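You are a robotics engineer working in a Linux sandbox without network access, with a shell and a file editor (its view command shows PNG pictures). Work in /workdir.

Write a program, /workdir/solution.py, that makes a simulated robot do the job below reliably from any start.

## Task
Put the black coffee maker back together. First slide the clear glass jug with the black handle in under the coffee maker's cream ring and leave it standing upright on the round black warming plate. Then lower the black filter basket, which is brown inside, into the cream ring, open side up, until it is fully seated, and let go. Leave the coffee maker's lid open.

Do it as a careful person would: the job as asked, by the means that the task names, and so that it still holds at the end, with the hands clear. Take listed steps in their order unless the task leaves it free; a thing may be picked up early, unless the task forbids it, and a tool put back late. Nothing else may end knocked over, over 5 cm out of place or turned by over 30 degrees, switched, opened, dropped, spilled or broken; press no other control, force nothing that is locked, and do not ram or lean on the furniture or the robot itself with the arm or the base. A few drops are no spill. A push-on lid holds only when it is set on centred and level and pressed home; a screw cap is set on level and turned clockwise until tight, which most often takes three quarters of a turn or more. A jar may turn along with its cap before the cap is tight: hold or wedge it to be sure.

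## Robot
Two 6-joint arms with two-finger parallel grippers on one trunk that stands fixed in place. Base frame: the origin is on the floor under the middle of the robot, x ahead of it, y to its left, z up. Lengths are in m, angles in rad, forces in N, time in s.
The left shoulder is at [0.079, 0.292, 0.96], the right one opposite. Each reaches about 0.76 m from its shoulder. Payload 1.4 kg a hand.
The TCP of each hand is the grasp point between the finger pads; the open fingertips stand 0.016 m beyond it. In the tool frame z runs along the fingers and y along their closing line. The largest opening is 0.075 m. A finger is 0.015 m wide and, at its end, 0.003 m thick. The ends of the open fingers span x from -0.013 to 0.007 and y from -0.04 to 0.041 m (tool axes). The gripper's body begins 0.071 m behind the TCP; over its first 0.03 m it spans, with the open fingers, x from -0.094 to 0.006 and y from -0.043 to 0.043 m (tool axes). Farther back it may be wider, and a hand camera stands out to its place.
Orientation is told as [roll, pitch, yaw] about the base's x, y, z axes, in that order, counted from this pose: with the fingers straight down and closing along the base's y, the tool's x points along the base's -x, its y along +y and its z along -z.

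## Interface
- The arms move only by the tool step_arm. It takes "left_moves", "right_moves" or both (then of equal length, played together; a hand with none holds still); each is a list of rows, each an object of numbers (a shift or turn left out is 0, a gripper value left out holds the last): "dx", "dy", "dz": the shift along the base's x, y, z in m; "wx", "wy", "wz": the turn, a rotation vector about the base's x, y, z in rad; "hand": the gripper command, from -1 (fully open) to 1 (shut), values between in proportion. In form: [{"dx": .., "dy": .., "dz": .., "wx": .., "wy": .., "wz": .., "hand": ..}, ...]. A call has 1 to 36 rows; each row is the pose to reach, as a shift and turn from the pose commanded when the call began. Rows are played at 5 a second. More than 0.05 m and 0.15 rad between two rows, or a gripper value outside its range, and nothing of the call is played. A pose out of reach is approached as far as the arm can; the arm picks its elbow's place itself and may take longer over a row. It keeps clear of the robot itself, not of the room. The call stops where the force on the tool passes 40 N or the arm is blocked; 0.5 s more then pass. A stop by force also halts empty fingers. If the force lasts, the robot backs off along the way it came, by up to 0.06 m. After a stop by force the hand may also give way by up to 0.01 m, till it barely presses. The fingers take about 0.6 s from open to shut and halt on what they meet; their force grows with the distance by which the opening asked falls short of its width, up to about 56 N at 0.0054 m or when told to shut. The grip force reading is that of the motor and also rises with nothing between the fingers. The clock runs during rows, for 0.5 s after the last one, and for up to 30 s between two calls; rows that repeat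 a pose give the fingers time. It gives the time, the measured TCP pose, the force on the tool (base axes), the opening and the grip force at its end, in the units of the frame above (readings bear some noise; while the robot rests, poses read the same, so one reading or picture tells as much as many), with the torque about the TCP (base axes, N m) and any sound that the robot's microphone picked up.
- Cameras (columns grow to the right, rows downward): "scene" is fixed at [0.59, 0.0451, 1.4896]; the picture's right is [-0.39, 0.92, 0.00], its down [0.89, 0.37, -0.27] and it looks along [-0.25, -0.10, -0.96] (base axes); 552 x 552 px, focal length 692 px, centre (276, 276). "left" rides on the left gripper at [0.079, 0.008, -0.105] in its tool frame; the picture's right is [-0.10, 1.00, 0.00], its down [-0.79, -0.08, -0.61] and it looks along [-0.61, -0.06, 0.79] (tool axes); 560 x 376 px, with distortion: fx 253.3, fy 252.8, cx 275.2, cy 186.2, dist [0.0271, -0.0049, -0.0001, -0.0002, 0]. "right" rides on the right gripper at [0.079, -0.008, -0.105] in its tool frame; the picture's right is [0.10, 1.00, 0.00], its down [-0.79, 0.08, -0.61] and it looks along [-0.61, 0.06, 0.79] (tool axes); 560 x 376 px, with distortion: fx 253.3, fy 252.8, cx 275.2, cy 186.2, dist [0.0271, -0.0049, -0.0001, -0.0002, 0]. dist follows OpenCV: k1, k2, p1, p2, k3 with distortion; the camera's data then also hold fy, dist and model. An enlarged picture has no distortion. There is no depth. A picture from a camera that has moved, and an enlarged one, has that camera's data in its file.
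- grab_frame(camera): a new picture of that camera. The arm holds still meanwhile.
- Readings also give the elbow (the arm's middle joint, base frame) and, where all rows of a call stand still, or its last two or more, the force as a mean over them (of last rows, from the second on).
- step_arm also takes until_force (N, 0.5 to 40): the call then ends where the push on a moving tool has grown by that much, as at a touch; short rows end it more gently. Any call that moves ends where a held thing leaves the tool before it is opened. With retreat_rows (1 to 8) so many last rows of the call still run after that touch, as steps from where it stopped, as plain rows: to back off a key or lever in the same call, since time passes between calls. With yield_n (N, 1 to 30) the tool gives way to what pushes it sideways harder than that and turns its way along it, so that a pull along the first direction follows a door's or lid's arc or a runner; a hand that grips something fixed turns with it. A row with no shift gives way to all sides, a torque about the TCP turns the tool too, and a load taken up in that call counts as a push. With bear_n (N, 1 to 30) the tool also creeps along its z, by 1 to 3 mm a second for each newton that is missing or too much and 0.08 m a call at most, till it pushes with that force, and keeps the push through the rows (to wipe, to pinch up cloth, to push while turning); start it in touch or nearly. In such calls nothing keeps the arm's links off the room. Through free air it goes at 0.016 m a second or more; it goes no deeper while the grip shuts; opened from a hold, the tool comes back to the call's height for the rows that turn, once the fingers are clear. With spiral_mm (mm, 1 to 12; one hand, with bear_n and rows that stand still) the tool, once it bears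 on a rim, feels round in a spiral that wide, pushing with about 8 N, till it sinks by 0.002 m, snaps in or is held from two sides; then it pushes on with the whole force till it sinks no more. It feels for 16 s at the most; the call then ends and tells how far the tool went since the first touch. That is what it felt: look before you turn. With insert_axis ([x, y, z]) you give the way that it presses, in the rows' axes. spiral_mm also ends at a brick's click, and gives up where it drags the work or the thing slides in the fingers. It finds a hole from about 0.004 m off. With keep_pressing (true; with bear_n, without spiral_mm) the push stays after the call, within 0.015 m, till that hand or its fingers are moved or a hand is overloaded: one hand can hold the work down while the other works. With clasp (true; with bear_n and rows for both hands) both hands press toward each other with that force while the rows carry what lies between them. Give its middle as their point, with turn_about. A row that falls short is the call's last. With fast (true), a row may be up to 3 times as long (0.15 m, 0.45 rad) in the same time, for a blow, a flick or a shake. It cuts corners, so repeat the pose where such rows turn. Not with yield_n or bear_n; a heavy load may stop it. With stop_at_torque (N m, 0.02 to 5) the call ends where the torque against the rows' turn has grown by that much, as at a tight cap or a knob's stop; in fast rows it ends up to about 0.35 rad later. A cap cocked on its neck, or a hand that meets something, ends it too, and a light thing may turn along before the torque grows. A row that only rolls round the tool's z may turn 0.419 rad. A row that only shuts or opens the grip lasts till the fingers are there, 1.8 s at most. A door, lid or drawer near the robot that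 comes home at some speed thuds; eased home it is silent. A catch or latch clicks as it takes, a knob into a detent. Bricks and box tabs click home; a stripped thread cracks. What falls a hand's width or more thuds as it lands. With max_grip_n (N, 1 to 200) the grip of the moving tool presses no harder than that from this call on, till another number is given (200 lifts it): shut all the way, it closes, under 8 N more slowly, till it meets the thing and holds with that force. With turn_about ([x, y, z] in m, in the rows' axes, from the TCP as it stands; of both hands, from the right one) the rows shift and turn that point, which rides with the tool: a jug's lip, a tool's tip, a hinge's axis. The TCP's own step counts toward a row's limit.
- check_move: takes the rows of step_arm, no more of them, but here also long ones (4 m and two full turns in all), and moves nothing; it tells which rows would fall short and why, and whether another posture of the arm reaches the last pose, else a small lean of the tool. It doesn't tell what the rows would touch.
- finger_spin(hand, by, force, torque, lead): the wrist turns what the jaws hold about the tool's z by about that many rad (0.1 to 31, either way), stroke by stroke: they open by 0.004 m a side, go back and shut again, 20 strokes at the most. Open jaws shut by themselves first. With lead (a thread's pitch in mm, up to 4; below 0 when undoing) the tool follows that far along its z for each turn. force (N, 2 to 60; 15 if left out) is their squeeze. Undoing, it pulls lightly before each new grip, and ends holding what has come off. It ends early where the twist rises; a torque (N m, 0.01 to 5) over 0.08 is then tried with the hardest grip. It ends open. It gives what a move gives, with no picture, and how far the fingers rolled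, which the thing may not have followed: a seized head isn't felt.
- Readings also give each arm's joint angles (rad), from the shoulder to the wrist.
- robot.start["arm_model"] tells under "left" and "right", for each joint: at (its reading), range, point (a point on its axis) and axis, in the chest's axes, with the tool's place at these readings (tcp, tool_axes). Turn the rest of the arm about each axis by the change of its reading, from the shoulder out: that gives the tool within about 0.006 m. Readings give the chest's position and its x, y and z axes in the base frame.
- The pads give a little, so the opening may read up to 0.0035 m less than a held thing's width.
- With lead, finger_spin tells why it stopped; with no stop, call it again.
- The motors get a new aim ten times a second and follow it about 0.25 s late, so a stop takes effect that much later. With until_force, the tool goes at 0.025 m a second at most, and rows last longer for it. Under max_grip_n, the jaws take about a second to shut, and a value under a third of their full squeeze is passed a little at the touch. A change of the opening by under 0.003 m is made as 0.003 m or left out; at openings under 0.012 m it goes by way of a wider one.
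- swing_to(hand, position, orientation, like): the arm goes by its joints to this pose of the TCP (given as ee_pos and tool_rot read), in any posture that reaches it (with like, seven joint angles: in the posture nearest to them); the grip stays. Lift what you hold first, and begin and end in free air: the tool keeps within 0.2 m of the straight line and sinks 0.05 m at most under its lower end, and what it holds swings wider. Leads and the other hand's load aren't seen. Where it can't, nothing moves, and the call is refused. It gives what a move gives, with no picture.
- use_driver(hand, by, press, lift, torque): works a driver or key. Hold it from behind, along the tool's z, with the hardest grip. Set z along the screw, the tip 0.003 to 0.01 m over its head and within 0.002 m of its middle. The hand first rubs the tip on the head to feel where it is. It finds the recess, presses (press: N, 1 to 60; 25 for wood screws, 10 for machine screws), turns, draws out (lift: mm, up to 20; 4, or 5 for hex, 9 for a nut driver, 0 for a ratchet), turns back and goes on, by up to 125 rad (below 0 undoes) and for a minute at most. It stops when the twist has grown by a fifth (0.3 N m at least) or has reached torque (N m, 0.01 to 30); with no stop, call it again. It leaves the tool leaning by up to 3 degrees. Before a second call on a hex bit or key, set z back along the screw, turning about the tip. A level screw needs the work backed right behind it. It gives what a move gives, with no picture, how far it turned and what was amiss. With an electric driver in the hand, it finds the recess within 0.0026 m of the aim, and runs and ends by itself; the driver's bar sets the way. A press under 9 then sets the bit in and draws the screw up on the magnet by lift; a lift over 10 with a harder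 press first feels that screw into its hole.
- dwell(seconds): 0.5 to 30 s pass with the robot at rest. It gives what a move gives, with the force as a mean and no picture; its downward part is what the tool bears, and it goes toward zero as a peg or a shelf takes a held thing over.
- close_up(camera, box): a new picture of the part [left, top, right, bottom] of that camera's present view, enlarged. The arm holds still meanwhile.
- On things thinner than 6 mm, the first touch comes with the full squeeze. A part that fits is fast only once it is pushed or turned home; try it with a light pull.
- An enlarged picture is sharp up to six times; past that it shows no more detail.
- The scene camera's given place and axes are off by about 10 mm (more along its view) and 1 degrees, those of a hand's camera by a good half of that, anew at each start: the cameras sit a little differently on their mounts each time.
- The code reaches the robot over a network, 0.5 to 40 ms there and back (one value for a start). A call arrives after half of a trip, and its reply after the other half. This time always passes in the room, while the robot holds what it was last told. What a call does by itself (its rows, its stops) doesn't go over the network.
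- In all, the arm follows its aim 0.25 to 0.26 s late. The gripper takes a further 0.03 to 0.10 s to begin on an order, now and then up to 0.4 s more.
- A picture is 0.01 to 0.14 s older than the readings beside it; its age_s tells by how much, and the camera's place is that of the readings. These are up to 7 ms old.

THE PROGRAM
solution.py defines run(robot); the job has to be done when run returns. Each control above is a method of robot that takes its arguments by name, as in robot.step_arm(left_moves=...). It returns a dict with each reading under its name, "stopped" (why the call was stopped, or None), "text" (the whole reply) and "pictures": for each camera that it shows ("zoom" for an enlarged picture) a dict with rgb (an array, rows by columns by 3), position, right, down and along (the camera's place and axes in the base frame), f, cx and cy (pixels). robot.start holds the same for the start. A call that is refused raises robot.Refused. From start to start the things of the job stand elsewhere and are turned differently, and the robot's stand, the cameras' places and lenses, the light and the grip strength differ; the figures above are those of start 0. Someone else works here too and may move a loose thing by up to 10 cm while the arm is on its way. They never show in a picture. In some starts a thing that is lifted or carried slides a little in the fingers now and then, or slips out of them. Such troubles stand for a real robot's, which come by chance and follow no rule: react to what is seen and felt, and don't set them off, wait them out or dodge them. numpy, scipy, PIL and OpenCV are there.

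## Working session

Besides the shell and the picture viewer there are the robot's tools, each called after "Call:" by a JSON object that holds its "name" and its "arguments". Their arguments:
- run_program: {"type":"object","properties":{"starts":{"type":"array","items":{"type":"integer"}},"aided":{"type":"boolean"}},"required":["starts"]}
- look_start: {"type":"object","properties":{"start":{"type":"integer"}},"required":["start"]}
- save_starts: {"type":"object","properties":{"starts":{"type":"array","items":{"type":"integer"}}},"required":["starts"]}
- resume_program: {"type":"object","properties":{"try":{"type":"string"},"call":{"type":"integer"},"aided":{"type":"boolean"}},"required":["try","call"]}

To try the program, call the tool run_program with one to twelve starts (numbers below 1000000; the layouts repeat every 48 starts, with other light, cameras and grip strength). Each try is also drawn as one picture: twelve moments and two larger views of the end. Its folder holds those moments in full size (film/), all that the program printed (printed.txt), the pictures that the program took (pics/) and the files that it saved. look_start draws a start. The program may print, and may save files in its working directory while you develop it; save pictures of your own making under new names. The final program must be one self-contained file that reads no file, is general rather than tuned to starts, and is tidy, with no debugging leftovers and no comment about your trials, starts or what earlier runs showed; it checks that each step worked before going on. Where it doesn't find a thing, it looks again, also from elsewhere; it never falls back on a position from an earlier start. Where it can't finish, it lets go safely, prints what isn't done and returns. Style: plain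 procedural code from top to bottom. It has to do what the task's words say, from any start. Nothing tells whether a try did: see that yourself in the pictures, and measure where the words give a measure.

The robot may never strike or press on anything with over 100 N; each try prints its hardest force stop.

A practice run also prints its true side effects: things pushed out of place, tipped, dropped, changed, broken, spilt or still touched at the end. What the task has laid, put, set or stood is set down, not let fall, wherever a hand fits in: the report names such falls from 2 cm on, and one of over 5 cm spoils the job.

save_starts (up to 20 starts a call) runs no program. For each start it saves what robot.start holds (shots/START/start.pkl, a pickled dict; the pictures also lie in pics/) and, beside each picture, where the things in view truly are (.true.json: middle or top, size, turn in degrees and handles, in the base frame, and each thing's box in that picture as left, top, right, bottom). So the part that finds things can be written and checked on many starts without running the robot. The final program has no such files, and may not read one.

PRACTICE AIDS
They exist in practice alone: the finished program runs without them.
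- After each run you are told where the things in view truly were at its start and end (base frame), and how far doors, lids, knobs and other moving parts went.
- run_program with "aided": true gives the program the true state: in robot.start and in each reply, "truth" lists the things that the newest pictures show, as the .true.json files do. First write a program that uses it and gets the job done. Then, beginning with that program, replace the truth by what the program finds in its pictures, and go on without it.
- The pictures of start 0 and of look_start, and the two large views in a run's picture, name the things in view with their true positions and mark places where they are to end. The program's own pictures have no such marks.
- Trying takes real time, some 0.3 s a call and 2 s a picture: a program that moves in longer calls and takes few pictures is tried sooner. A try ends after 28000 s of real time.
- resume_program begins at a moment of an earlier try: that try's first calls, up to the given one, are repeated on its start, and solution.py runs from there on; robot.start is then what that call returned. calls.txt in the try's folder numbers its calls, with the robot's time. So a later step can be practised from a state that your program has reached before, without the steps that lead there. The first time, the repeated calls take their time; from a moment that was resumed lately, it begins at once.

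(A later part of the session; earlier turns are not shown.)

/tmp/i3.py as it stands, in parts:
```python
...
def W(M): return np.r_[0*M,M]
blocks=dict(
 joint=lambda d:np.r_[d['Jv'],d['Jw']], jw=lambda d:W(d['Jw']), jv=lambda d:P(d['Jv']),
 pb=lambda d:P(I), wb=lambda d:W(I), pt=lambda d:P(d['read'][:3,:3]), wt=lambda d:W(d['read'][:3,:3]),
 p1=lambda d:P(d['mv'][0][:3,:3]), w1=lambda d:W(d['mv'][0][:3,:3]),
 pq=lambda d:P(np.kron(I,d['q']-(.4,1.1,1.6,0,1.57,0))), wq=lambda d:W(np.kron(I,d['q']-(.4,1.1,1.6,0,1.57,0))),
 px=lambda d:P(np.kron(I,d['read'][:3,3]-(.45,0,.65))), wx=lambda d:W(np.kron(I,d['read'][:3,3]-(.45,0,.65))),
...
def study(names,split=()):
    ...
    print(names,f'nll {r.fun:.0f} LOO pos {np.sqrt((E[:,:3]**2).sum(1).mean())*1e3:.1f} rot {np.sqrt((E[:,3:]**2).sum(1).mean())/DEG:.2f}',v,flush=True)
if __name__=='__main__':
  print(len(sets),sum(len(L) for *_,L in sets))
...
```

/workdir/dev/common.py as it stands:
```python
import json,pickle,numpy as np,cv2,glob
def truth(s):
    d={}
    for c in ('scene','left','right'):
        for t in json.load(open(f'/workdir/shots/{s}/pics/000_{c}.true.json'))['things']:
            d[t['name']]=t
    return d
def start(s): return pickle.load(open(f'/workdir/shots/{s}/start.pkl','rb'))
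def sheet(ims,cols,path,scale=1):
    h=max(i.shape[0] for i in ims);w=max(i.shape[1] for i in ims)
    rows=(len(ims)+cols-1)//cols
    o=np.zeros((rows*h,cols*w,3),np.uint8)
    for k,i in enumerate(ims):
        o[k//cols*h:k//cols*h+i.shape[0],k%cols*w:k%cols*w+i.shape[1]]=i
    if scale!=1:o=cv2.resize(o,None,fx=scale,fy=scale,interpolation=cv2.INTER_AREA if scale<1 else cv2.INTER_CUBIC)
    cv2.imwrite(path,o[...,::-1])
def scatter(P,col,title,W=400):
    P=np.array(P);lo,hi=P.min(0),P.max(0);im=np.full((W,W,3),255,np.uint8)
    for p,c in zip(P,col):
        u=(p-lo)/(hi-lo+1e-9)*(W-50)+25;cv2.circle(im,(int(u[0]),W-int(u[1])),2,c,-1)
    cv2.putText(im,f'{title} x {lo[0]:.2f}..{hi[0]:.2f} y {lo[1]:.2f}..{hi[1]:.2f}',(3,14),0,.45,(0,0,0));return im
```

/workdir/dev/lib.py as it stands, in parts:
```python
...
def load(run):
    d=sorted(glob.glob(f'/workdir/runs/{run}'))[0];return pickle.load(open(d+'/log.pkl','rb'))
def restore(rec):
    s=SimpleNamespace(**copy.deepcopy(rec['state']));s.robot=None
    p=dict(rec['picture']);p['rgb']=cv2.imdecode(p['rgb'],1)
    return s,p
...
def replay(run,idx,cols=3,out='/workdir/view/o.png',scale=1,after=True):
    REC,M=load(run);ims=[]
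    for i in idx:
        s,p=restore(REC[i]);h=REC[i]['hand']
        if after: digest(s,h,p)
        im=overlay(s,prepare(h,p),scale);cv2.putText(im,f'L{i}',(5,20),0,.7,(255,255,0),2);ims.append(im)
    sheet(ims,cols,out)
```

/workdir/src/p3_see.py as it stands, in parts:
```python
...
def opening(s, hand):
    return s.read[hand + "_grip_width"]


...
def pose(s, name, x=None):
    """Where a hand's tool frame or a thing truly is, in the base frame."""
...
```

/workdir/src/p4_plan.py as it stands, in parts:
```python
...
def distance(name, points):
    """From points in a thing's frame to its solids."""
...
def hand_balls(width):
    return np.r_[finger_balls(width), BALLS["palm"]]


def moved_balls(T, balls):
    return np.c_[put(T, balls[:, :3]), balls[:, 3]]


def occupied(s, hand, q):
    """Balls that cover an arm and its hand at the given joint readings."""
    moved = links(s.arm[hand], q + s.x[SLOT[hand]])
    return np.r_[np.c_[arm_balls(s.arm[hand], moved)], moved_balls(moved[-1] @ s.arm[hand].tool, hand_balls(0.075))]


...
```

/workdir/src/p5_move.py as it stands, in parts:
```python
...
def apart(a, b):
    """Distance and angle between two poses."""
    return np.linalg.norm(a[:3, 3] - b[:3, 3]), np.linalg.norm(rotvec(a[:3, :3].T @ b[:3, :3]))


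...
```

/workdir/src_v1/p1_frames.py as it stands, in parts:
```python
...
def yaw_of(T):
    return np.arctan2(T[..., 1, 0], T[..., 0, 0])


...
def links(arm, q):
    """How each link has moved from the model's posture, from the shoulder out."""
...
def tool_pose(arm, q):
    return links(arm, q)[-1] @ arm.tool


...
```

```bash
cd /workdir && cat > /tmp/i4.py <<'EOF'
src=open('/tmp/i3.py').read().split("if __name__")[0];exec(src)
def JV(arm,q):
    mv=links(arm,q);ax=np.array([m[:3,:3]@a for m,a in zip(mv,arm.axis)]);pt=np.array([put(m,p[None])[0] for m,p in zip(mv,arm.point)])
    return np.cross(ax,(mv[-1]@arm.tool)[:3,3]-pt).T
def tau(d):
    arm=d['arm'];mv=d['mv'];ax=d['Jw'].T;pt=np.array([put(m,p[None])[0] for m,p in zip(mv,arm.point)])
    ms=[(1,1.2,(pt[1]+pt[2])/2),(2,1.0,(pt[2]+pt[3])/2),(3,.5,pt[4]),(4,.4,put(mv[3],arm.wrist[None])[0]),(5,.7,put(d['read'],np.array([[-.03,0,-.09]]))[0])]
    if d['held']=='jug': ms.append((5,.35,put(d['read'],np.array([[0,0,.07]]))[0]))
    return np.array([sum(np.cross(c-pt[j],-9.8*m*Z)@ax[j] for l,m,c in ms if l>=j) for j in range(6)])
blocks['jc']=lambda d:np.r_[d['Jv']-JV(d['arm'],d['arm'].at),d['Jw']]
blocks['jr']=lambda d:np.r_[d['Jv']-JV(d['arm'],np.array([.3,.9,1.7,0,1.57,0])),d['Jw']]
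blocks['jr0']=lambda d:np.r_[d['Jv']-JV(d['arm'],np.array([0,.9,1.7,0,1.57,0])),d['Jw']]
blocks['sag']=lambda d:np.r_[d['Jv'],d['Jw']]*tau(d)
blocks['sagw']=lambda d:W(d['Jw']*tau(d))
blocks['jq']=lambda d:np.r_[d['Jv'],d['Jw']]*(d['q']-(.4,1.1,1.6,0,1.57,0))
blocks['js']=lambda d:np.c_[np.r_[d['Jv'],d['Jw']]*np.sin(d['q']),np.r_[d['Jv'],d['Jw']]*np.cos(d['q'])]
for spec in sys.argv[1:]:
    n=spec.split(',');study([x.rstrip('*') for x in n],[x[:-1] for x in n if x[-1]=='*'])
EOF
export OMP_NUM_THREADS=1; (timeout 570 python /tmp/i4.py 'joint*,pb' 'jc*,pb' 'jr*,pb' 'jr0*,pb' 'joint,pb,wb' 'joint,pb,p1,wb' > /tmp/a.txt & timeout 570 python /tmp/i4.py 'joint,pb,sag*' 'joint,pb,jq*' 'joint,pb,js' 'joint,pb,p1,wb,sag,jq,js,pt,wt,wx,px' > /tmp/b.txt; wait); cat /tmp/a.txt /tmp/b.txt
```

```text
['joint', 'pb'] nll -8919 LOO pos 3.9 rot 0.59 [ 9.37  8.25 10.43 40.53 26.06 38.87  6.88  2.01  4.93]
['jc', 'pb'] nll -8967 LOO pos 3.9 rot 0.60 [ 9.61 10.32 12.76 39.02 26.05 39.02  3.71  1.98  4.92]
['jr', 'pb'] nll -8960 LOO pos 3.9 rot 0.60 [ 9.72 12.65 13.75 37.73 26.05 38.76  4.15  1.98  4.92]
['jr0', 'pb'] nll -8974 LOO pos 3.9 rot 0.60 [ 9.58 12.31 13.32 37.59 26.05 38.79  3.40  1.98  4.92]
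['joint', 'pb', 'wb'] nll -8971 LOO pos 3.8 rot 0.57 [27.84  7.47  8.34  1.80  4.30]
['joint', 'pb', 'p1', 'wb'] nll -8976 LOO pos 3.8 rot 0.57 [28.04  7.64  2.22  8.10  1.75  4.29]
['joint', 'pb', 'sag'] nll -9022 LOO pos 3.7 rot 0.57 [28.54  7.16 10.00  2.30  0.43  4.40  6.65 10.06  1.64  4.33]
['joint', 'pb', 'jq'] nll -9067 LOO pos 3.6 rot 0.56 [27.53  7.39  4.22  5.86 11.96  4.66  4.17  2.50  1.56  4.07]
['joint', 'pb', 'js'] nll -9089 LOO pos 3.5 rot 0.55 [27.49  7.21  8.24  1.45  3.69]
['joint', 'pb', 'p1', 'wb', 'sag', 'jq', 'js', 'pt', 'wt', 'wx', 'px'] nll -9376 LOO pos 2.9 rot 0.50 [26.88  7.14  1.97  6.63  0.89  0.05  8.59  1.16  2.20 10.89  6.88  0.85  2.41]
```

```bash
cd /workdir && cat > /tmp/r3.py <<'EOF'
exec(open('/workdir/dev/lib.py').read())
np.set_printoptions(precision=3,suppress=True,linewidth=170)
for run,idx in (('012_start2',15),('012_start3',20)):
    REC,M=load(run);s,p=restore(REC[idx]);print(s.x[SLOT['left']]/DEG,s.x[SLOT['right']]/DEG);s.x[:]=0
    for k,m in enumerate(M):
        h=m[0]
        if apart(tool_pose(s.arm[h],m[1]),tool_pose(s.arm[h],m[2]))[0]>.02:
            oq=[x for x in M[:k] if x[0]!=h][-1][2]
            for q in (m[2],m[1]):
              o=occupied(s,OTHER[h],oq);me=occupied(s,h,q)
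              d=np.linalg.norm(me[:,None,:3]-o[:,:3],axis=-1)-me[:,3:]-o[:,3]
              i,j=np.unravel_index(d.argmin(),d.shape)
              b=distance('body',me[:,:3])-me[:,3]
              print(run,k,h,q,'arms',d.min().round(3),i,j,'body',b[:7],me[b.argmin()])
EOF
python /tmp/r3.py; sed -n 38,70p runs/012_start3/log.txt | cut -c1-120
```

```text
[-0.337 -0.103 -0.029  0.894  1.152 -1.733] [-0.488  0.346 -0.753  0.887 -0.752  2.473]
012_start2 19 left [ 0.735  1.218  1.702 -0.78   2.046  0.227] arms 0.009 27 21 body [0.186 0.169 0.164 0.17  0.173 0.22  0.183] [0.309 0.075 0.916 0.03 ]
012_start2 19 left [ 0.856  1.28   1.698 -0.841  2.124  0.305] arms -0.009 5 5 body [0.158 0.137 0.129 0.135 0.135 0.18  0.142] [0.278 0.049 0.896 0.03 ]
[0.398 0.162 0.631 0.865 0.962 1.427] [-0.341 -0.92   1.818  1.809  0.777 -1.674]
012_start3 20 right [ 0.262  1.192  1.417  0.093  1.382 -0.916] arms 0.154 21 11 body [0.252 0.262 0.279 0.302 0.318 0.347 0.348] [ 0.35  -0.222  1.022  0.03 ]
012_start3 20 right [ 0.26   1.16   1.405  0.11   1.391 -0.922] arms 0.155 26 21 body [0.257 0.267 0.284 0.308 0.324 0.353 0.354] [ 0.349 -0.223  1.031  0.03 ]
012_start3 27 left [ 1.243  1.403  1.134 -0.14   2.539  0.731] arms 0.113 6 0 body [0.096 0.07  0.051 0.045 0.042 0.061 0.046] [ 0.211 -0.144  0.837  0.043]
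012_start3 27 left [1.055 0.919 1.838 0.149 2.692 1.315] arms 0.134 6 0 body [0.208 0.173 0.143 0.12  0.094 0.084 0.109] [ 0.254 -0.043  0.844  0.044]
012_start3 30 left [1.237 1.319 1.243 0.525 2.691 1.506] arms 0.131 6 0 body [0.116 0.088 0.065 0.052 0.042 0.048 0.049] [ 0.211 -0.135  0.854  0.043]
012_start3 30 left [1.199 1.227 1.46  0.725 2.667 1.875] arms 0.135 6 0 body [0.136 0.104 0.076 0.06  0.047 0.043 0.055] [ 0.209 -0.082  0.784  0.044]
012_start3 31 right [ 0.482  1.187  0.972  0.848  1.51  -0.298] arms 0.073 30 22 body [0.255 0.277 0.304 0.335 0.355 0.347 0.384] [ 0.336 -0.155  1.042  0.03 ]
012_start3 31 right [ 0.467  1.188  0.987  0.934  1.554 -0.313] arms 0.073 30 22 body [0.256 0.278 0.305 0.336 0.356 0.342 0.384] [ 0.338 -0.159  1.041  0.03 ]
012_start3 32 right [ 0.513  1.19   0.976  0.632  1.274 -0.733] arms 0.125 30 22 body [0.251 0.272 0.298 0.327 0.347 0.352 0.376] [ 0.332 -0.147  1.041  0.03 ]
012_start3 32 right [ 0.512  1.25   0.877  0.602  1.193 -0.719] arms 0.129 0 6 body [0.246 0.271 0.299 0.331 0.353 0.363 0.382] [ 0.337 -0.144  1.028  0.03 ]
012_start3 33 right [ 0.48   1.183  0.993  0.824  1.51  -0.304] arms 0.071 30 22 body [0.255 0.276 0.303 0.333 0.353 0.345 0.382] [ 0.336 -0.156  1.042  0.03 ]
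012_start3 33 right [ 0.464  1.185  0.993  0.933  1.558 -0.314] arms 0.073 30 22 body [0.256 0.278 0.305 0.336 0.356 0.342 0.384] [ 0.339 -0.16   1.041  0.03 ]
012_start3 34 right [ 0.511  1.183  0.983  0.649  1.283 -0.735] arms 0.123 30 22 body [0.252 0.273 0.298 0.328 0.347 0.351 0.376] [ 0.332 -0.147  1.043  0.03 ]
012_start3 34 right [ 0.51   1.251  0.877  0.604  1.193 -0.72 ] arms 0.129 0 6 body [0.246 0.271 0.3   0.332 0.353 0.364 0.382] [ 0.338 -0.144  1.028  0.03 ]
PLAN jug 0.4 left #2 az0 p25 home
  m r13 [ 5  3 10] 0.9 F [0 1 0] w 0.075
L14 c38 r F0.70/156/33 b0.95/95/1 j0.78/31/0 M[-4 -7]1 J[-8 -8 0]-2 t0/0 B[-6 -6 1]-1 t0/0
  m l14 [ 1 -1  1] 0.3 F [-2  2  3] w 0.044
L15 c40 l F0.89/85/67 b0.77/26/0 j0.88/174/28 M[-4 -7]1 J[-7 -6 1]0 t0/0 B[-7 -4 1]-1 t0/0
  m l8 [0 0 1] 0.3 F [-1  5  4] w 0.044
L16 c42 l F0.83/74/79 b0.85/51/0 j0.85/116/5 M[-4 -7]0 J[-7 -6 1]-0 t0/0 B[-7 -5 1]-1 t0/0
  m l8 [-1 -1  0] 0.2 F [-3  5  4] w 0.044
L17 c44 l F0.72/61/35 b0.51/0/0 j0.84/112/25 M[-4 -6]-0 J[-7 -5 1]-0 t0/0 B[-7 -4 1]-1 t0/0
  m l10 [ 1  1 -1] 0.6 F [ 5 -5 -9] w 0.0146
L18 c47 r F0.77/249/60 b- j0.81/34/0 M[-4 -6]0 Jh[-3 -8 1]0 t2/0 B[-7 -5 1]-1 t0/0
L19 c48 l F0.74/79/59 b0.21/-23/0 j0.75/80/9 M[-4 -6]-0 Jh[-3 -6 2]-1 t2/0 B[-7 -5 1]-1 t0/0
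  m l26 [ -17 -214  -60] 29.4 F [  5 -10 -10] w 0.0146
Setback: the left arm fell 0.223 m short
  m r21 [-5 -1 -3] 0.8 F [-2 -1 -1] w 0.075
L20 c51 r F0.77/250/21 b0.92/179/16 j0.87/43/0 M[-3 -6]-0 Jh[-8 -4 1]-0 t1/1 B[-8 -3 1]-1 t0/0
L21 c52 l F0.97/101/101 b- j0.82/114/25 M[-3 -6]-0 Jh[-8 -5 1]-0 t1/1 B[-8 -3 1]-1 t0/0
PLAN jug 1.0 left #2 az0 p25 home
  m r14 [4 3 6] 1.1 F [-1  0  1] w 0.075
  m l18 [ 14 -80  -3] 11.7 F [ 0 -3 -6] w 0.0146
Setback: the left arm fell 0.081 m short
  m r14 [16 25  1] 6.3 F [ 8  7 -2] w 0.075
L22 c56 r F0.78/231/55 b- j0.82/51/0 M[-3 -5]-0 Jh[-6 -2 1]0 t0/2 B[-7 -3 1]-1 t0/0
L23 c57 l F0.76/146/67 b0.88/69/0 j0.87/130/30 M[-4 -5]-0 Jh[-7 -2 1]1 t1/2 B[-6 -2 1]1 t0/0
PLAN jug 1.6 left #2 az0 p25 home
  m r12 [-14 -23  -1] 6.0 F [ 4  2 -1] w 0.075
Setback: no clear way for the jug
  m r12 [17 27 -1] 7.0 F [-1  3  1] w 0.075
L24 c60 r F0.76/218/51 b- j0.87/62/0 M[-4 -5]-0 Jh[-6 -3 2]0 t2/3 B[-6 -2 1]1 t0/0
L25 c61 l F0.77/147/69 b0.85/64/0 j0.89/126/32 M[-4 -5]-0 Jh[-6 -3 2]1 t2/3 B[-6 -2 1]0 t0/0
PLAN jug 2.2 left #2 az0 p25 home
  m r12 [-17 -27   1] 6.9 F [4 2 0] w 0.075
  m l25 [1 3 4] 0.7 F [-1 -1 -1] w 0.0146
```

```bash
cd /workdir && sed -n 48,66p runs/012_start3/calls.txt; cat > solution.py <<'EOF'
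def run(robot):
    t=robot.start['text'];print(t[:200]);print('...');print(t[-600:])
    for k in range(3):
        o=robot.dwell(seconds=0.5);print(o['t'],o['right_joint angles'],o['right_wrist_force'],o['right_torque'])
EOF
```

```text
48 92.4 s grab_frame
49 97.8 s step_arm
50 102.9 s step_arm
51 102.9 s grab_frame
52 103.4 s grab_frame
53 108.0 s step_arm
54 115.0 s step_arm
55 118.7 s step_arm
56 118.7 s grab_frame
57 119.0 s grab_frame
58 124.8 s step_arm
59 149.6 s step_arm
60 149.6 s grab_frame
61 149.9 s grab_frame
62 154.7 s step_arm
63 164.8 s step_arm
64 170.2 s step_arm
65 170.2 s grab_frame
66 170.9 s grab_frame
```

Call:
{"name": "resume_program", "arguments": {"try": "runs/012_start3", "call": 55, "aided": false}}

```text
start 3: the program ran to its end; ended at 122 s after 3 calls; force stops 0; side effects: coffee jug is still touched; picture: runs/014_start3/film.png
truly, at the start (base frame, m): coffee jug middle [0.518, -0.184, 0.547], turned 42.0 degrees; warming plate top [0.591, 0.203, 0.449], turned -115.0 degrees; filter basket middle [0.416, -0.006, 0.526], turned 132.0 degrees; basket holder top [0.591, 0.203, 0.603], turned -115.0 degrees; coffee maker switch middle [0.514, 0.239, 0.639], turned to 0.0 degrees (shut 0.0, open 50.0); radiator valve middle [0.619, -0.322, 0.668], turned to 0.0 degrees (shut 0.0, open 250.0); coffee maker lid middle [0.748, 0.13, 0.819], turned to 100.0 degrees (shut 0.0, open 100.0); coffee maker middle [0.628, 0.186, 0.561], turned -115.0 degrees
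truly, at the end (base frame, m): coffee jug middle [0.402, -0.083, 0.651], turned -164.0 degrees; warming plate top [0.591, 0.203, 0.449], turned -115.0 degrees; filter basket middle [0.416, -0.006, 0.526], turned 132.0 degrees; basket holder top [0.591, 0.203, 0.603], turned -115.0 degrees; high side table middle [0.488, -0.064, 0.239], turned -135.0 degrees; radiator valve middle [0.619, -0.322, 0.668], turned to 0.0 degrees (shut 0.0, open 250.0); coffee maker switch middle [0.514, 0.239, 0.639], turned to 0.0 degrees (shut 0.0, open 50.0); coffee maker lid middle [0.748, 0.13, 0.819], turned to 100.0 degrees (shut 0.0, open 100.0); coffee maker middle [0.628, 0.186, 0.561], turned -115.0 degrees
truly, parts that move: coffee maker switch turns from 0 (shut) to 50 (open) degrees: 0 at the start, 0 to 0 on the way, 0 at the end; radiator valve turns from 0 (shut) to 250 (open) degrees: 0 at the start, 0 to 0 on the way, 0 at the end; coffee maker lid turns from 0 (shut) to 100 (open) degrees: 100 at the start, 100 to 100 on the way, 100 at the end
t: 118.7
left_ee_pos: [0.3339, -0.1058, 0.6685]
left_tool_rot: [-0.049, -1.12, 0.338]
left_wrist_force: [0.4, -5.1, -6.6]
left_torque: [0.11, 0.04, -0.31]
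left_grip_width: 0.0146
left_grip_force: 60.1
...
0146
left_grip_force: 60.1
left_joint angles: [1.248, 1.318, 0.0, 1.243, 0.501, 2.691, 1.506]
left_elbow: [0.148, 0.0389, 1.0258]
right_ee_pos: [0.4978, -0.0746, 0.7286]
right_tool_rot: [0.019, -0.147, 0.782]
right_wrist_force: [8.7, 6.2, -1.9]
right_torque: [0.17, -0.01, -0.09]
right_grip_width: 0.075
right_grip_force: 0.1
right_joint angles: [0.482, 1.187, 0.0, 0.972, 0.848, 1.51, -0.298]
right_elbow: [0.295, -0.177, 1.059]
right joints allow a turn about the tool's z of: [2.443, -1.745]
chest position: [-0.0002, 0.0001, 0.9602]
chest axes: [[1.0, 0.0, 0.0], [0.0, 1.0, 0.0], [0.0, 0.0, 1.0]]
119.7 [0.482, 1.187, 0.0, 0.974, 0.848, 1.51, -0.298] [5.9, 5.4, -0.9] [0.15, -0.07, -0.08]
120.7 [0.48, 1.187, 0.0, 0.974, 0.848, 1.51, -0.298] [5.8, 5.1, -1.5] [0.13, -0.05, -0.1]
121.7 [0.48, 1.187, 0.0, 0.974, 0.848, 1.51, -0.298] [5.7, 6.5, -1.2] [0.15, -0.07, -0.08]
```

```bash
cd /workdir && cat > /tmp/r3.py <<'EOF'
exec(open('/workdir/dev/lib.py').read())
np.set_printoptions(precision=3,suppress=True,linewidth=170)
REC,M=load('012_start6')
for i in (28,29,46,48,50,51):
    s,p=restore(REC[i]);T=inv(pose(s,'machine'))@pose(s,'left');b=moved_balls(T,hand_balls(opening(s,'left')))
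    d=distance('machine',b[:,:3])-b[:,3];k=d.argmin();print(i,d.min().round(3),k,b[k],'jug yaw',yaw_of(inv(pose(s,'machine'))@pose(s,'jug'))/DEG, REC[i]['truth']['coffee maker']['centre'],REC[i]['truth']['coffee maker switch']['now'])
replay('012_start6',[27,49,52,50],2,scale=1.4)
EOF
python /tmp/r3.py
```

```text
28 0.016 15 [0.057 0.083 0.205 0.011] jug yaw 45.36476063363781 [0.592, 0.08, 0.561] 0.0
29 0.061 14 [0.134 0.076 0.175 0.011] jug yaw 45.00563542769308 [0.592, 0.08, 0.561] 0.0
46 0.032 14 [0.101 0.059 0.184 0.011] jug yaw 44.383338013434546 [0.592, 0.08, 0.561] 0.0
48 0.027 11 [0.065 0.087 0.15  0.009] jug yaw 44.101160370280574 [0.592, 0.08, 0.561] 0.0
50 0.028 10 [0.088 0.067 0.155 0.009] jug yaw 44.958322902701454 [0.592, 0.08, 0.561] 0.0
51 0.068 14 [0.132 0.085 0.179 0.011] jug yaw 44.60974410919081 [0.592, 0.08, 0.561] 0.1
```

View /workdir/view/o.png

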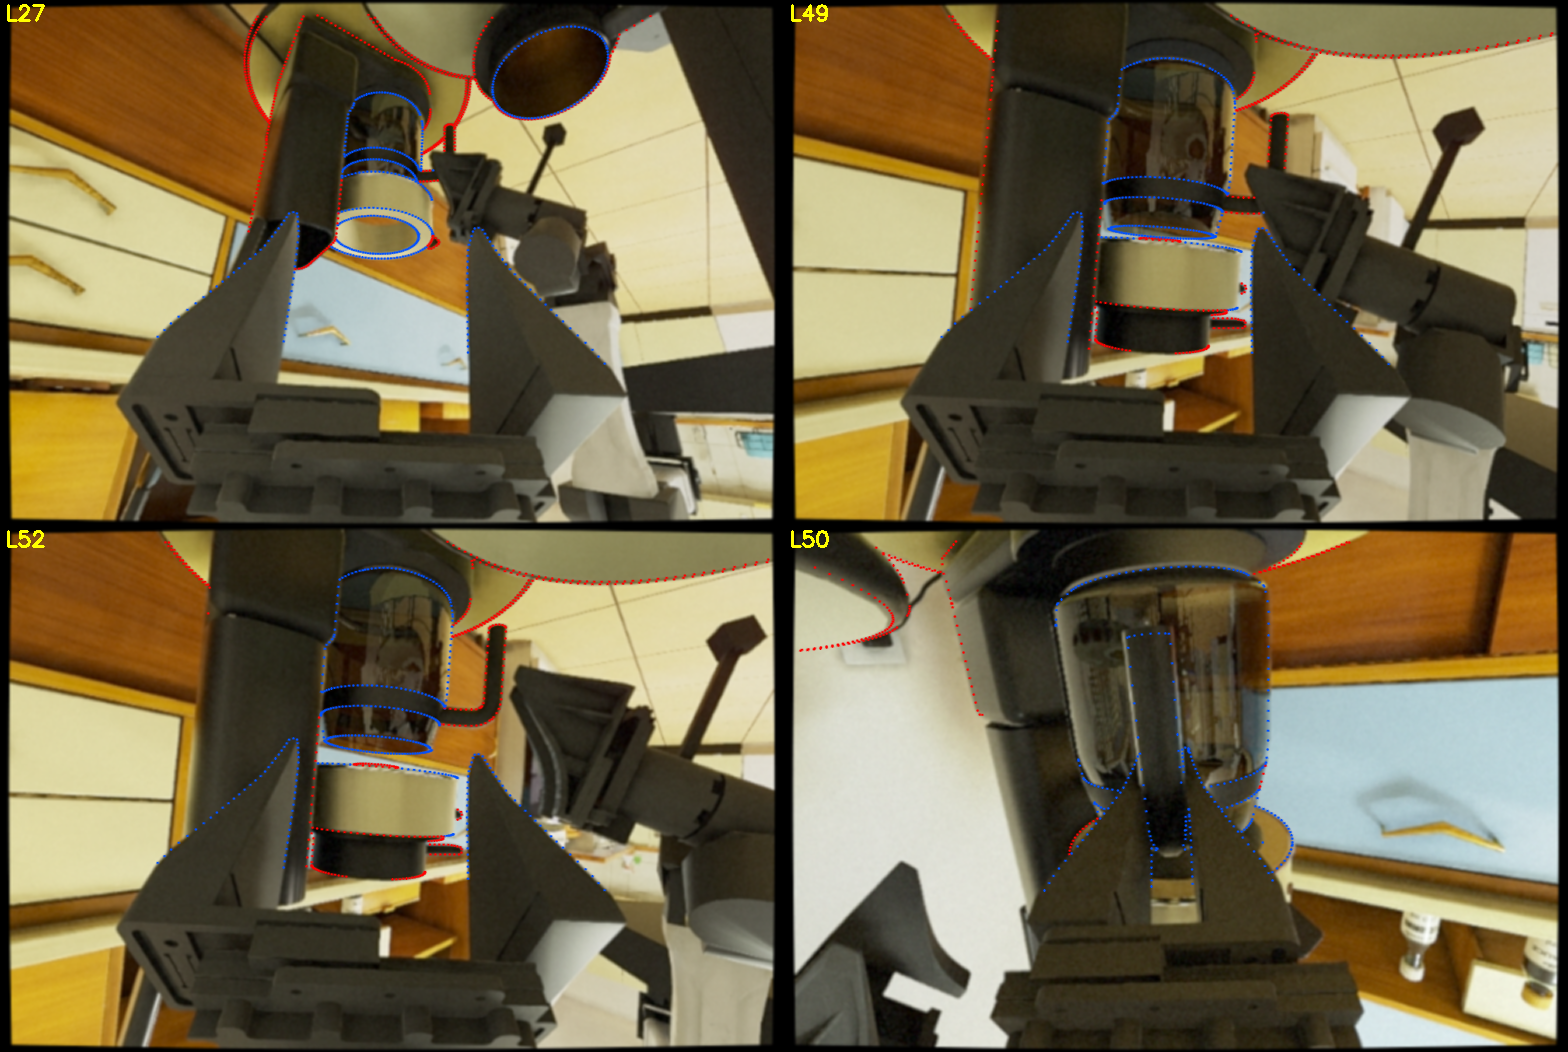

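```bash
cd /workdir && ls && wc -l src/*.py && cat dev/build.py && cat src/p1_frames.py
```

```text
dev
pics
runs
shots
solution.py
src
src_v1
start0
view
  142 src/p1_frames.py
  144 src/p2_shapes.py
  427 src/p3_see.py
  275 src/p4_plan.py
  302 src/p5_move.py
 1290 total
import glob,sys,re
s=''.join(open(f).read() for f in sorted(glob.glob('/workdir/src/p[0-9]_*.py')))
if 'final' in sys.argv: s=re.sub(r'(?m)^ *if DEBUG.*\n','',s)
else: s+=open('/workdir/dev/debug.py').read()
open('/workdir/solution.py','w').write(s);compile(s,'solution.py','exec');print(s.count('\n'),'lines')
"""Put the coffee maker back together: the jug onto the warming plate, then the basket into the ring.

Shape models of the things are fitted to the edges in the hand cameras' pictures. One Kalman filter
keeps the things' poses together with the errors of the joint readings and the cameras' mounts.
Grasps and ways are chosen for reach and clearance, and each step is checked in a new picture.
"""
from types import SimpleNamespace

import cv2
import numpy as np
from scipy.spatial.transform import Rotation

HANDS = ("left", "right")
OTHER = {"left": "right", "right": "left"}
X, Y, Z = np.eye(3)
DEG = np.pi / 180


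# ---------------------------------------------------------------- frames (all take stacks as well)

def unit(v):
    return v / (np.linalg.norm(v, axis=-1, keepdims=True) + 1e-12)


def turn(axis, angle=1.0):
    """Rotation matrix for the rotation vector axis * angle."""
    v = np.asarray(axis, float) * np.asarray(angle, float)[..., None]
    a = np.linalg.norm(v, axis=-1)[..., None, None]
    k = np.cross(np.eye(3), unit(v)[..., None, :])
    return np.eye(3) + np.sin(a) * k + (1 - np.cos(a)) * k @ k


def rotvec(R):
    return Rotation.from_matrix(R).as_rotvec()


def frame(p=(0, 0, 0), R=np.eye(3)):
    p = np.asarray(p, float)
    T = np.zeros(np.broadcast_shapes(p.shape[:-1], R.shape[:-2]) + (4, 4))
    T[..., :3, :3], T[..., :3, 3], T[..., 3, 3] = R, p, 1
    return T


def inv(T):
    R = T[..., :3, :3].swapaxes(-1, -2)
    return frame(-(R @ T[..., :3, 3:])[..., 0], R)


def put(T, points):
    return points @ T[..., :3, :3].swapaxes(-1, -2) + T[..., None, :3, 3]


def raised(T, height):
    return frame(np.multiply.outer(height, Z)) @ T


def upright(p, yaw):
    return frame(p, turn(Z, yaw))


def yaw_of(T):
    return np.arctan2(T[..., 1, 0], T[..., 0, 0])


def tilt_of(T):
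    return np.arccos(np.clip(T[..., 2, 2], -1, 1))


def heading(yaw):
    return np.stack([np.cos(yaw), np.sin(yaw), 0 * yaw], -1)


def wrap(angle):
    return (angle + np.pi) % (2 * np.pi) - np.pi


def pointing(yaw, pitch):
    """Tool axes for fingers that point towards yaw and down by pitch, closing level."""
    return turn(Z, yaw) @ turn(Y, np.asarray(pitch) + np.pi / 2)


def grid(*axes):
    return [a.ravel() for a in np.meshgrid(*axes, indexing="ij")]


# ---------------------------------------------------------------- arm kinematics

JOINTS = [0, 1, 3, 4, 5, 6]


def arm_model(start, hand):
    told = start["arm_model"][hand]
    chest = frame(start["chest position"], np.array(start["chest axes"]).T)
    point = put(chest, np.array(told["point"])[JOINTS])
    axis = unit(np.array(told["axis"])[JOINTS] @ chest[:3, :3].T)
    tool = chest @ frame(told["tcp"], Rotation.from_matrix(np.array(told["tool_axes"]).T).as_matrix())
    across = np.cross(axis[5], np.cross(axis[4], axis[5]))
    wrist = point[4] + axis[4] * ((point[5] - point[4]) @ across) / (axis[4] @ across)
    return SimpleNamespace(at=np.array(told["at"])[JOINTS], range=np.array(told["range"])[JOINTS],
                           point=point, axis=axis, tool=tool, wrist=wrist)


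def links(arm, q):
    """How each link has moved from the model's posture, from the shoulder out."""
    moved = [np.eye(4)]
    for i in range(6):
        R = turn(arm.axis[i], q[..., i] - arm.at[i])
        moved.append(moved[-1] @ frame(arm.point[i] - R @ arm.point[i], R))
    return moved[1:]


def tool_pose(arm, q):
    return links(arm, q)[-1] @ arm.tool


def angle_about(axis, a, b):
    return np.arctan2(np.cross(a, b) @ axis, (a * b).sum(-1) - (a @ axis) * (b @ axis))


def joints_for(arm, T):
    """Joint angles for a tool pose, elbow up. Out of reach, the elbow comes out straight."""
    base, shoulder, elbow, cuff = arm.point[:4]
    swivel, bend, _, _, wag, roll = arm.axis
    motion = T @ inv(arm.tool)
    wrist = put(motion, arm.wrist[None])[..., 0, :]
    first = angle_about(swivel, arm.wrist - base, wrist - base)
    back = turn(swivel, -first)
    wrist = base + (back @ (wrist - base)[..., None])[..., 0]
    R = back @ motion[..., :3, :3]
    side = bend @ np.cross(wag, roll)
    fifth = (np.arcsin(np.clip((R @ roll) @ bend, -1, 1)) - np.arcsin(roll @ bend)) * np.sign(side)
    pitch = angle_about(bend, turn(wag, fifth) @ roll, R @ roll)
    sixth = angle_about(roll, wag, ((turn(bend, pitch) @ turn(wag, fifth)).swapaxes(-1, -2) @ R) @ wag)
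    span = wrist - turn(bend, pitch) @ (arm.wrist - cuff) - shoulder
    upper, fore = elbow - shoulder, cuff - elbow
    cosine = ((span ** 2).sum(-1) - upper @ upper - fore @ fore) / (2 * np.sqrt((upper @ upper) * (fore @ fore)))
    bent = angle_about(bend, upper, fore)
    third = np.arccos(np.clip(cosine, -1, 1)) * np.sign(bent) - bent
    second = angle_about(bend, upper + turn(bend, third) @ fore, span)
    q = arm.at + np.stack([first, second, third, pitch - second - third, fifth, sixth], -1)
    middle = arm.range.mean(1)
    return middle + wrap(q - middle)
```

```bash
cd /workdir && cat src/p2_shapes.py
```

```text
# ---------------------------------------------------------------- shapes of the things
# Each thing has its own frame, z up. The machine's origin is the middle of the warming plate and
# its x points to the switch; the jug's x points to its handle and the basket's x to its tab.
# "table" is the one that jug and basket stand on, "stand" the lower one under the machine.
# "ring" stands in for the machine until it is known which way that faces.

HEIGHT = {"ring": 0.449, "machine": 0.449, "table": 0.48, "stand": 0.42, "jug": 0.48, "basket": 0.48}
ROUND = {"machine": 0.075, "jug": 0.062, "basket": 0.067}       # what lies beyond this radius shows the turn
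FIXED = ("ring", "table", "stand", "machine")
LOOSE = ("basket", "jug")
SEAT = {"jug": 0.0, "basket": 0.1545}       # height of the foot over the plate when in place
DARK, BROWN, GLASS, ROOM, TOP, CREAM = 0.0, 0.25, 0.35, 0.7, 0.75, 1.0


def loft(rings, shades, step=0.006):
    """Mesh through closed rings: its faces, and points along its edges with the two faces there."""
    rings = np.asarray(rings, float)
    ahead = np.roll(rings, -1, 1)
    quad = np.stack([rings[:-1], ahead[:-1], ahead[1:], rings[1:]], 2)
    normal = unit(np.cross(quad[:, :, 2] - quad[:, :, 0], quad[:, :, 3] - quad[:, :, 1]))
    face = np.concatenate([normal, np.broadcast_to(np.reshape(shades, (-1, 1, 1)), normal.shape[:2] + (1,))], 2)
    edge = np.r_[np.concatenate([rings[1:-1], ahead[1:-1], face[:-1], face[1:]], 2).reshape(-1, 14),
                 np.concatenate([rings[:-1], rings[1:], face, np.roll(face, 1, 1)], 2).reshape(-1, 14)]
    count = np.ceil(np.round(np.linalg.norm(edge[:, 3:6] - edge[:, :3], axis=1) / step, 2)).astype(int)
    edge = np.repeat(edge, count, 0)
    part = np.concatenate([(np.arange(n) + 0.5) / n for n in count if n])[:, None]
    along = edge[:, 3:6] - edge[:, :3]
    return dict(quad=quad.reshape(-1, 4, 3), face=face.reshape(-1, 4), point=edge[:, :3] + part * along,
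                tangent=unit(along), one=edge[:, 6:10], two=edge[:, 10:])


def lathe(profile, n=48):
    """Round body from rows of (radius, height, shade of the band that follows)."""
    circle = heading(np.arange(n) * 2 * np.pi / n) * (1 + (np.pi / n) ** 2 / 4)
    return loft([r * circle + z * Z for r, z, _ in profile], [shade for _, _, shade in profile[:-1]])


def capped(rings, shade=DARK, step=0.006):
    rings = np.array(rings, float)
    return loft([0 * rings[0] + rings[0].mean(0), *rings, 0 * rings[-1] + rings[-1].mean(0)], shade, step)


def oblong(x0, x1, y0, y1, z, r=0.0):
    corners = np.array([[x1 - r, y1 - r, z], [x0 + r, y1 - r, z], [x0 + r, y0 + r, z], [x1 - r, y0 + r, z]])
    arcs = (np.arange(4)[:, None] + np.linspace(0, 1, 4 if r else 1)) * np.pi / 2
    return (corners[:, None] + r * heading(arcs)).reshape(-1, 3)


def block(x0, x1, y, z0, z1, r=0.0, T=np.eye(4)):
    return capped([put(T, oblong(x0, x1, -y, y, z, r)) for z in (z0, z1)])


def rod(path, r, n=16):
    path = np.asarray(path, float)
    around = heading(np.arange(n) * 2 * np.pi / n)
    rings = []
    for p, d in zip(path, unit(np.gradient(path, axis=0))):
        side = unit(Y - d * d[1])
        rings.append(p + r * around @ np.array([side, np.cross(d, side), d]))
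    return capped(rings)


def join(*parts):
    return {key: np.concatenate([part[key] for part in parts]) for key in parts[0]}


def table_mesh(r):
    return lathe([(0, -0.012, DARK), (r - 0.003, -0.012, DARK), (r, -0.009, DARK), (r, -0.003, DARK),
                  (r - 0.003, 0, DARK), (r - 0.0055, 0, TOP), (0, 0, TOP)], 72)


def make_meshes():
    ring = lathe([(0.0555, 0.16, CREAM), (0.0735, 0.16, CREAM), (0.0735, 0.2093, CREAM),
                  (0.0555, 0.2093, CREAM), (0.0555, 0.16, CREAM)])
    arc = heading(np.linspace(0, np.pi, 13))[:, :2] * 0.07 + (0, 0.152)
    hinge = frame((-0.152, 0, 0.261), turn(Y, -10 * DEG))
    lid = [put(hinge, np.array([(x, y, z) for y, z in [(0.07, 0.002), *arc, (-0.07, 0.002)]]))
           for x in (-0.006, 0.002)]
    machine = join(ring, capped(lid),
                   lathe([(0, -0.029, DARK), (0.0734, -0.029, DARK), (0.0734, -0.002, DARK), (0, -0.002, DARK)]),
                   block(-0.15, 0, 0.0705, -0.029, -0.003, 0.012),
                   block(-0.15, -0.0724, 0.0705, -0.003, 0.074, 0.012),
                   block(-0.15, -0.0737, 0.072, 0.074, 0.2536, 0.029),
                   block(0, 0.025, 0.009, -0.004, 0.004, 0, frame((0.074, 0, 0.185), turn(Y, -25 * DEG))))
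    basket = join(block(0.051, 0.0965, 0.0095, 0.072, 0.079),
                  lathe([(0, 0, DARK), (0.021, 0, DARK), (0.055, 0.0545, DARK), (0.0652, 0.0545, DARK),
                         (0.0652, 0.0606, DARK), (0.051, 0.0606, DARK), (0.051, 0.092, DARK),
                         (0.0495, 0.092, BROWN), (0.0495, 0.055, BROWN), (0.018, 0.004, BROWN), (0, 0.004, BROWN)]))
    bend = [(0.084 + 0.014 * np.sin(a), 0, 0.094 + 0.014 * np.cos(a)) for a in np.linspace(0, np.pi / 2, 5)]
    jug = join(rod([(0.056, 0, 0.107), (0.07, 0, 0.108), *bend, (0.098, 0, 0.084), (0.098, 0, 0.0305)], 0.007),
               lathe([(0, 0, GLASS), (0.05, 0, GLASS), (0.0567, 0.005, GLASS), (0.0587, 0.014, GLASS),
                      (0.0587, 0.088, GLASS), (0.0578, 0.098, DARK), (0.0543, 0.113, GLASS), (0.0494, 0.135, GLASS),
                      (0.0474, 0.135, GLASS), (0.056, 0.085, GLASS), (0.056, 0.005, GLASS), (0, 0.005, GLASS)]))
    return dict(ring=ring, machine=machine, table=table_mesh(0.1651), stand=table_mesh(0.1701), basket=basket, jug=jug)


def finger_mesh(width):
    """Both fingers in the tool frame, from sections of (z, back x, front x, inner y, outer y)."""
    sections = [(-0.057, -0.094, 0.008, 0.002, 0.0225), (-0.047, -0.094, 0.007, 0.002, 0.0208),
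                (-0.036, -0.058, 0.0067, 0.002, 0.0163), (-0.022, -0.041, 0.0065, 0.0017, 0.0108),
                (-0.011, -0.0305, 0.0063, 0.001, 0.0068), (0.003, -0.018, 0.0065, 0.0002, 0.004),
                (0.0142, -0.007, 0.0065, 0, 0.0025), (0.016, -0.005, 0.0045, 0, 0.0025)]
    return join(*[capped([oblong(x0, x1, *sorted(side * (width / 2 + np.array(ys))), z)
                          for z, x0, x1, *ys in sections], GLASS, 0.003) for side in (1, -1)])


MESH = make_meshes()
PALM = block(-0.094, 0.01, 0.062, -0.1, -0.056)

# For clearances, things are upright blocks (x from, x to, half width, z from, z to, corner radius) ...
SOLIDS = {
    "ring": [(-0.08, 0.08, 0.08, 0, 0.3, 0.08)],
    "table": [(-0.166, 0.166, 0.166, -0.48, 0, 0.166)],
    "stand": [(-0.171, 0.171, 0.171, -0.42, 0, 0.171)],
    "machine": [(-0.074, 0.074, 0.074, 0.16, 0.21, 0.074), (-0.15, 0.074, 0.074, -0.03, 0, 0.07),
                (-0.152, -0.073, 0.072, -0.03, 0.255, 0.012), (-0.2, -0.148, 0.07, 0.25, 0.48, 0),
                (0.07, 0.102, 0.012, 0.175, 0.205, 0)],
    "jug": [(-0.06, 0.06, 0.06, 0, 0.136, 0.06), (0.05, 0.105, 0.007, 0.028, 0.115, 0.007)],
    "basket": [(-0.066, 0.066, 0.066, 0.04, 0.061, 0.066), (-0.052, 0.052, 0.052, 0, 0.092, 0.052),
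               (0.05, 0.097, 0.01, 0.071, 0.08, 0)],
    "body": [(-0.126, 0.126, 0.41, 0.812, 0.85, 0), (-0.055, 0.055, 0.1, 0, 0.85, 0)]}


def ball_ring(r, z, size):
    return [(*(r * d[:2]), z, size) for d in heading(np.arange(10) * np.pi / 5)]


# ... and whatever moves is a set of balls (x, y, z, radius).
BALLS = {
    "jug": np.array(ball_ring(0.045, 0.015, 0.015) + ball_ring(0.037, 0.07, 0.024) + ball_ring(0.04, 0.123, 0.013)
                    + [(0.098, 0, 0.035, 0.008), (0.098, 0, 0.07, 0.008), (0.095, 0, 0.105, 0.01)]),
    "basket": np.array(ball_ring(0.057, 0.058, 0.01) + ball_ring(0.042, 0.083, 0.01)
                       + [(0, 0, 0.028, 0.03), (0.087, 0, 0.076, 0.012)]),
    "palm": np.array([(x, y, -0.09, 0.023) for x in (-0.075, -0.013) for y in (-0.028, 0.028)]
                     + [(-0.044, 0, -0.125, 0.035), (0.087, 0, -0.115, 0.022), (0.04, 0, -0.11, 0.015)])}


def finger_balls(width):
    spots = [(0, 0.012, 0.005), (0, -0.005, 0.006), (-0.017, -0.003, 0.005), (-0.03, -0.018, 0.007),
             (-0.002, -0.03, 0.009), (-0.05, -0.037, 0.009), (-0.07, -0.049, 0.01), (-0.086, -0.055, 0.011),
             (-0.004, -0.055, 0.012)]
    return np.array([(x, side * (width / 2 + r), z, r) for x, z, r in spots for side in (1, -1)])
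```

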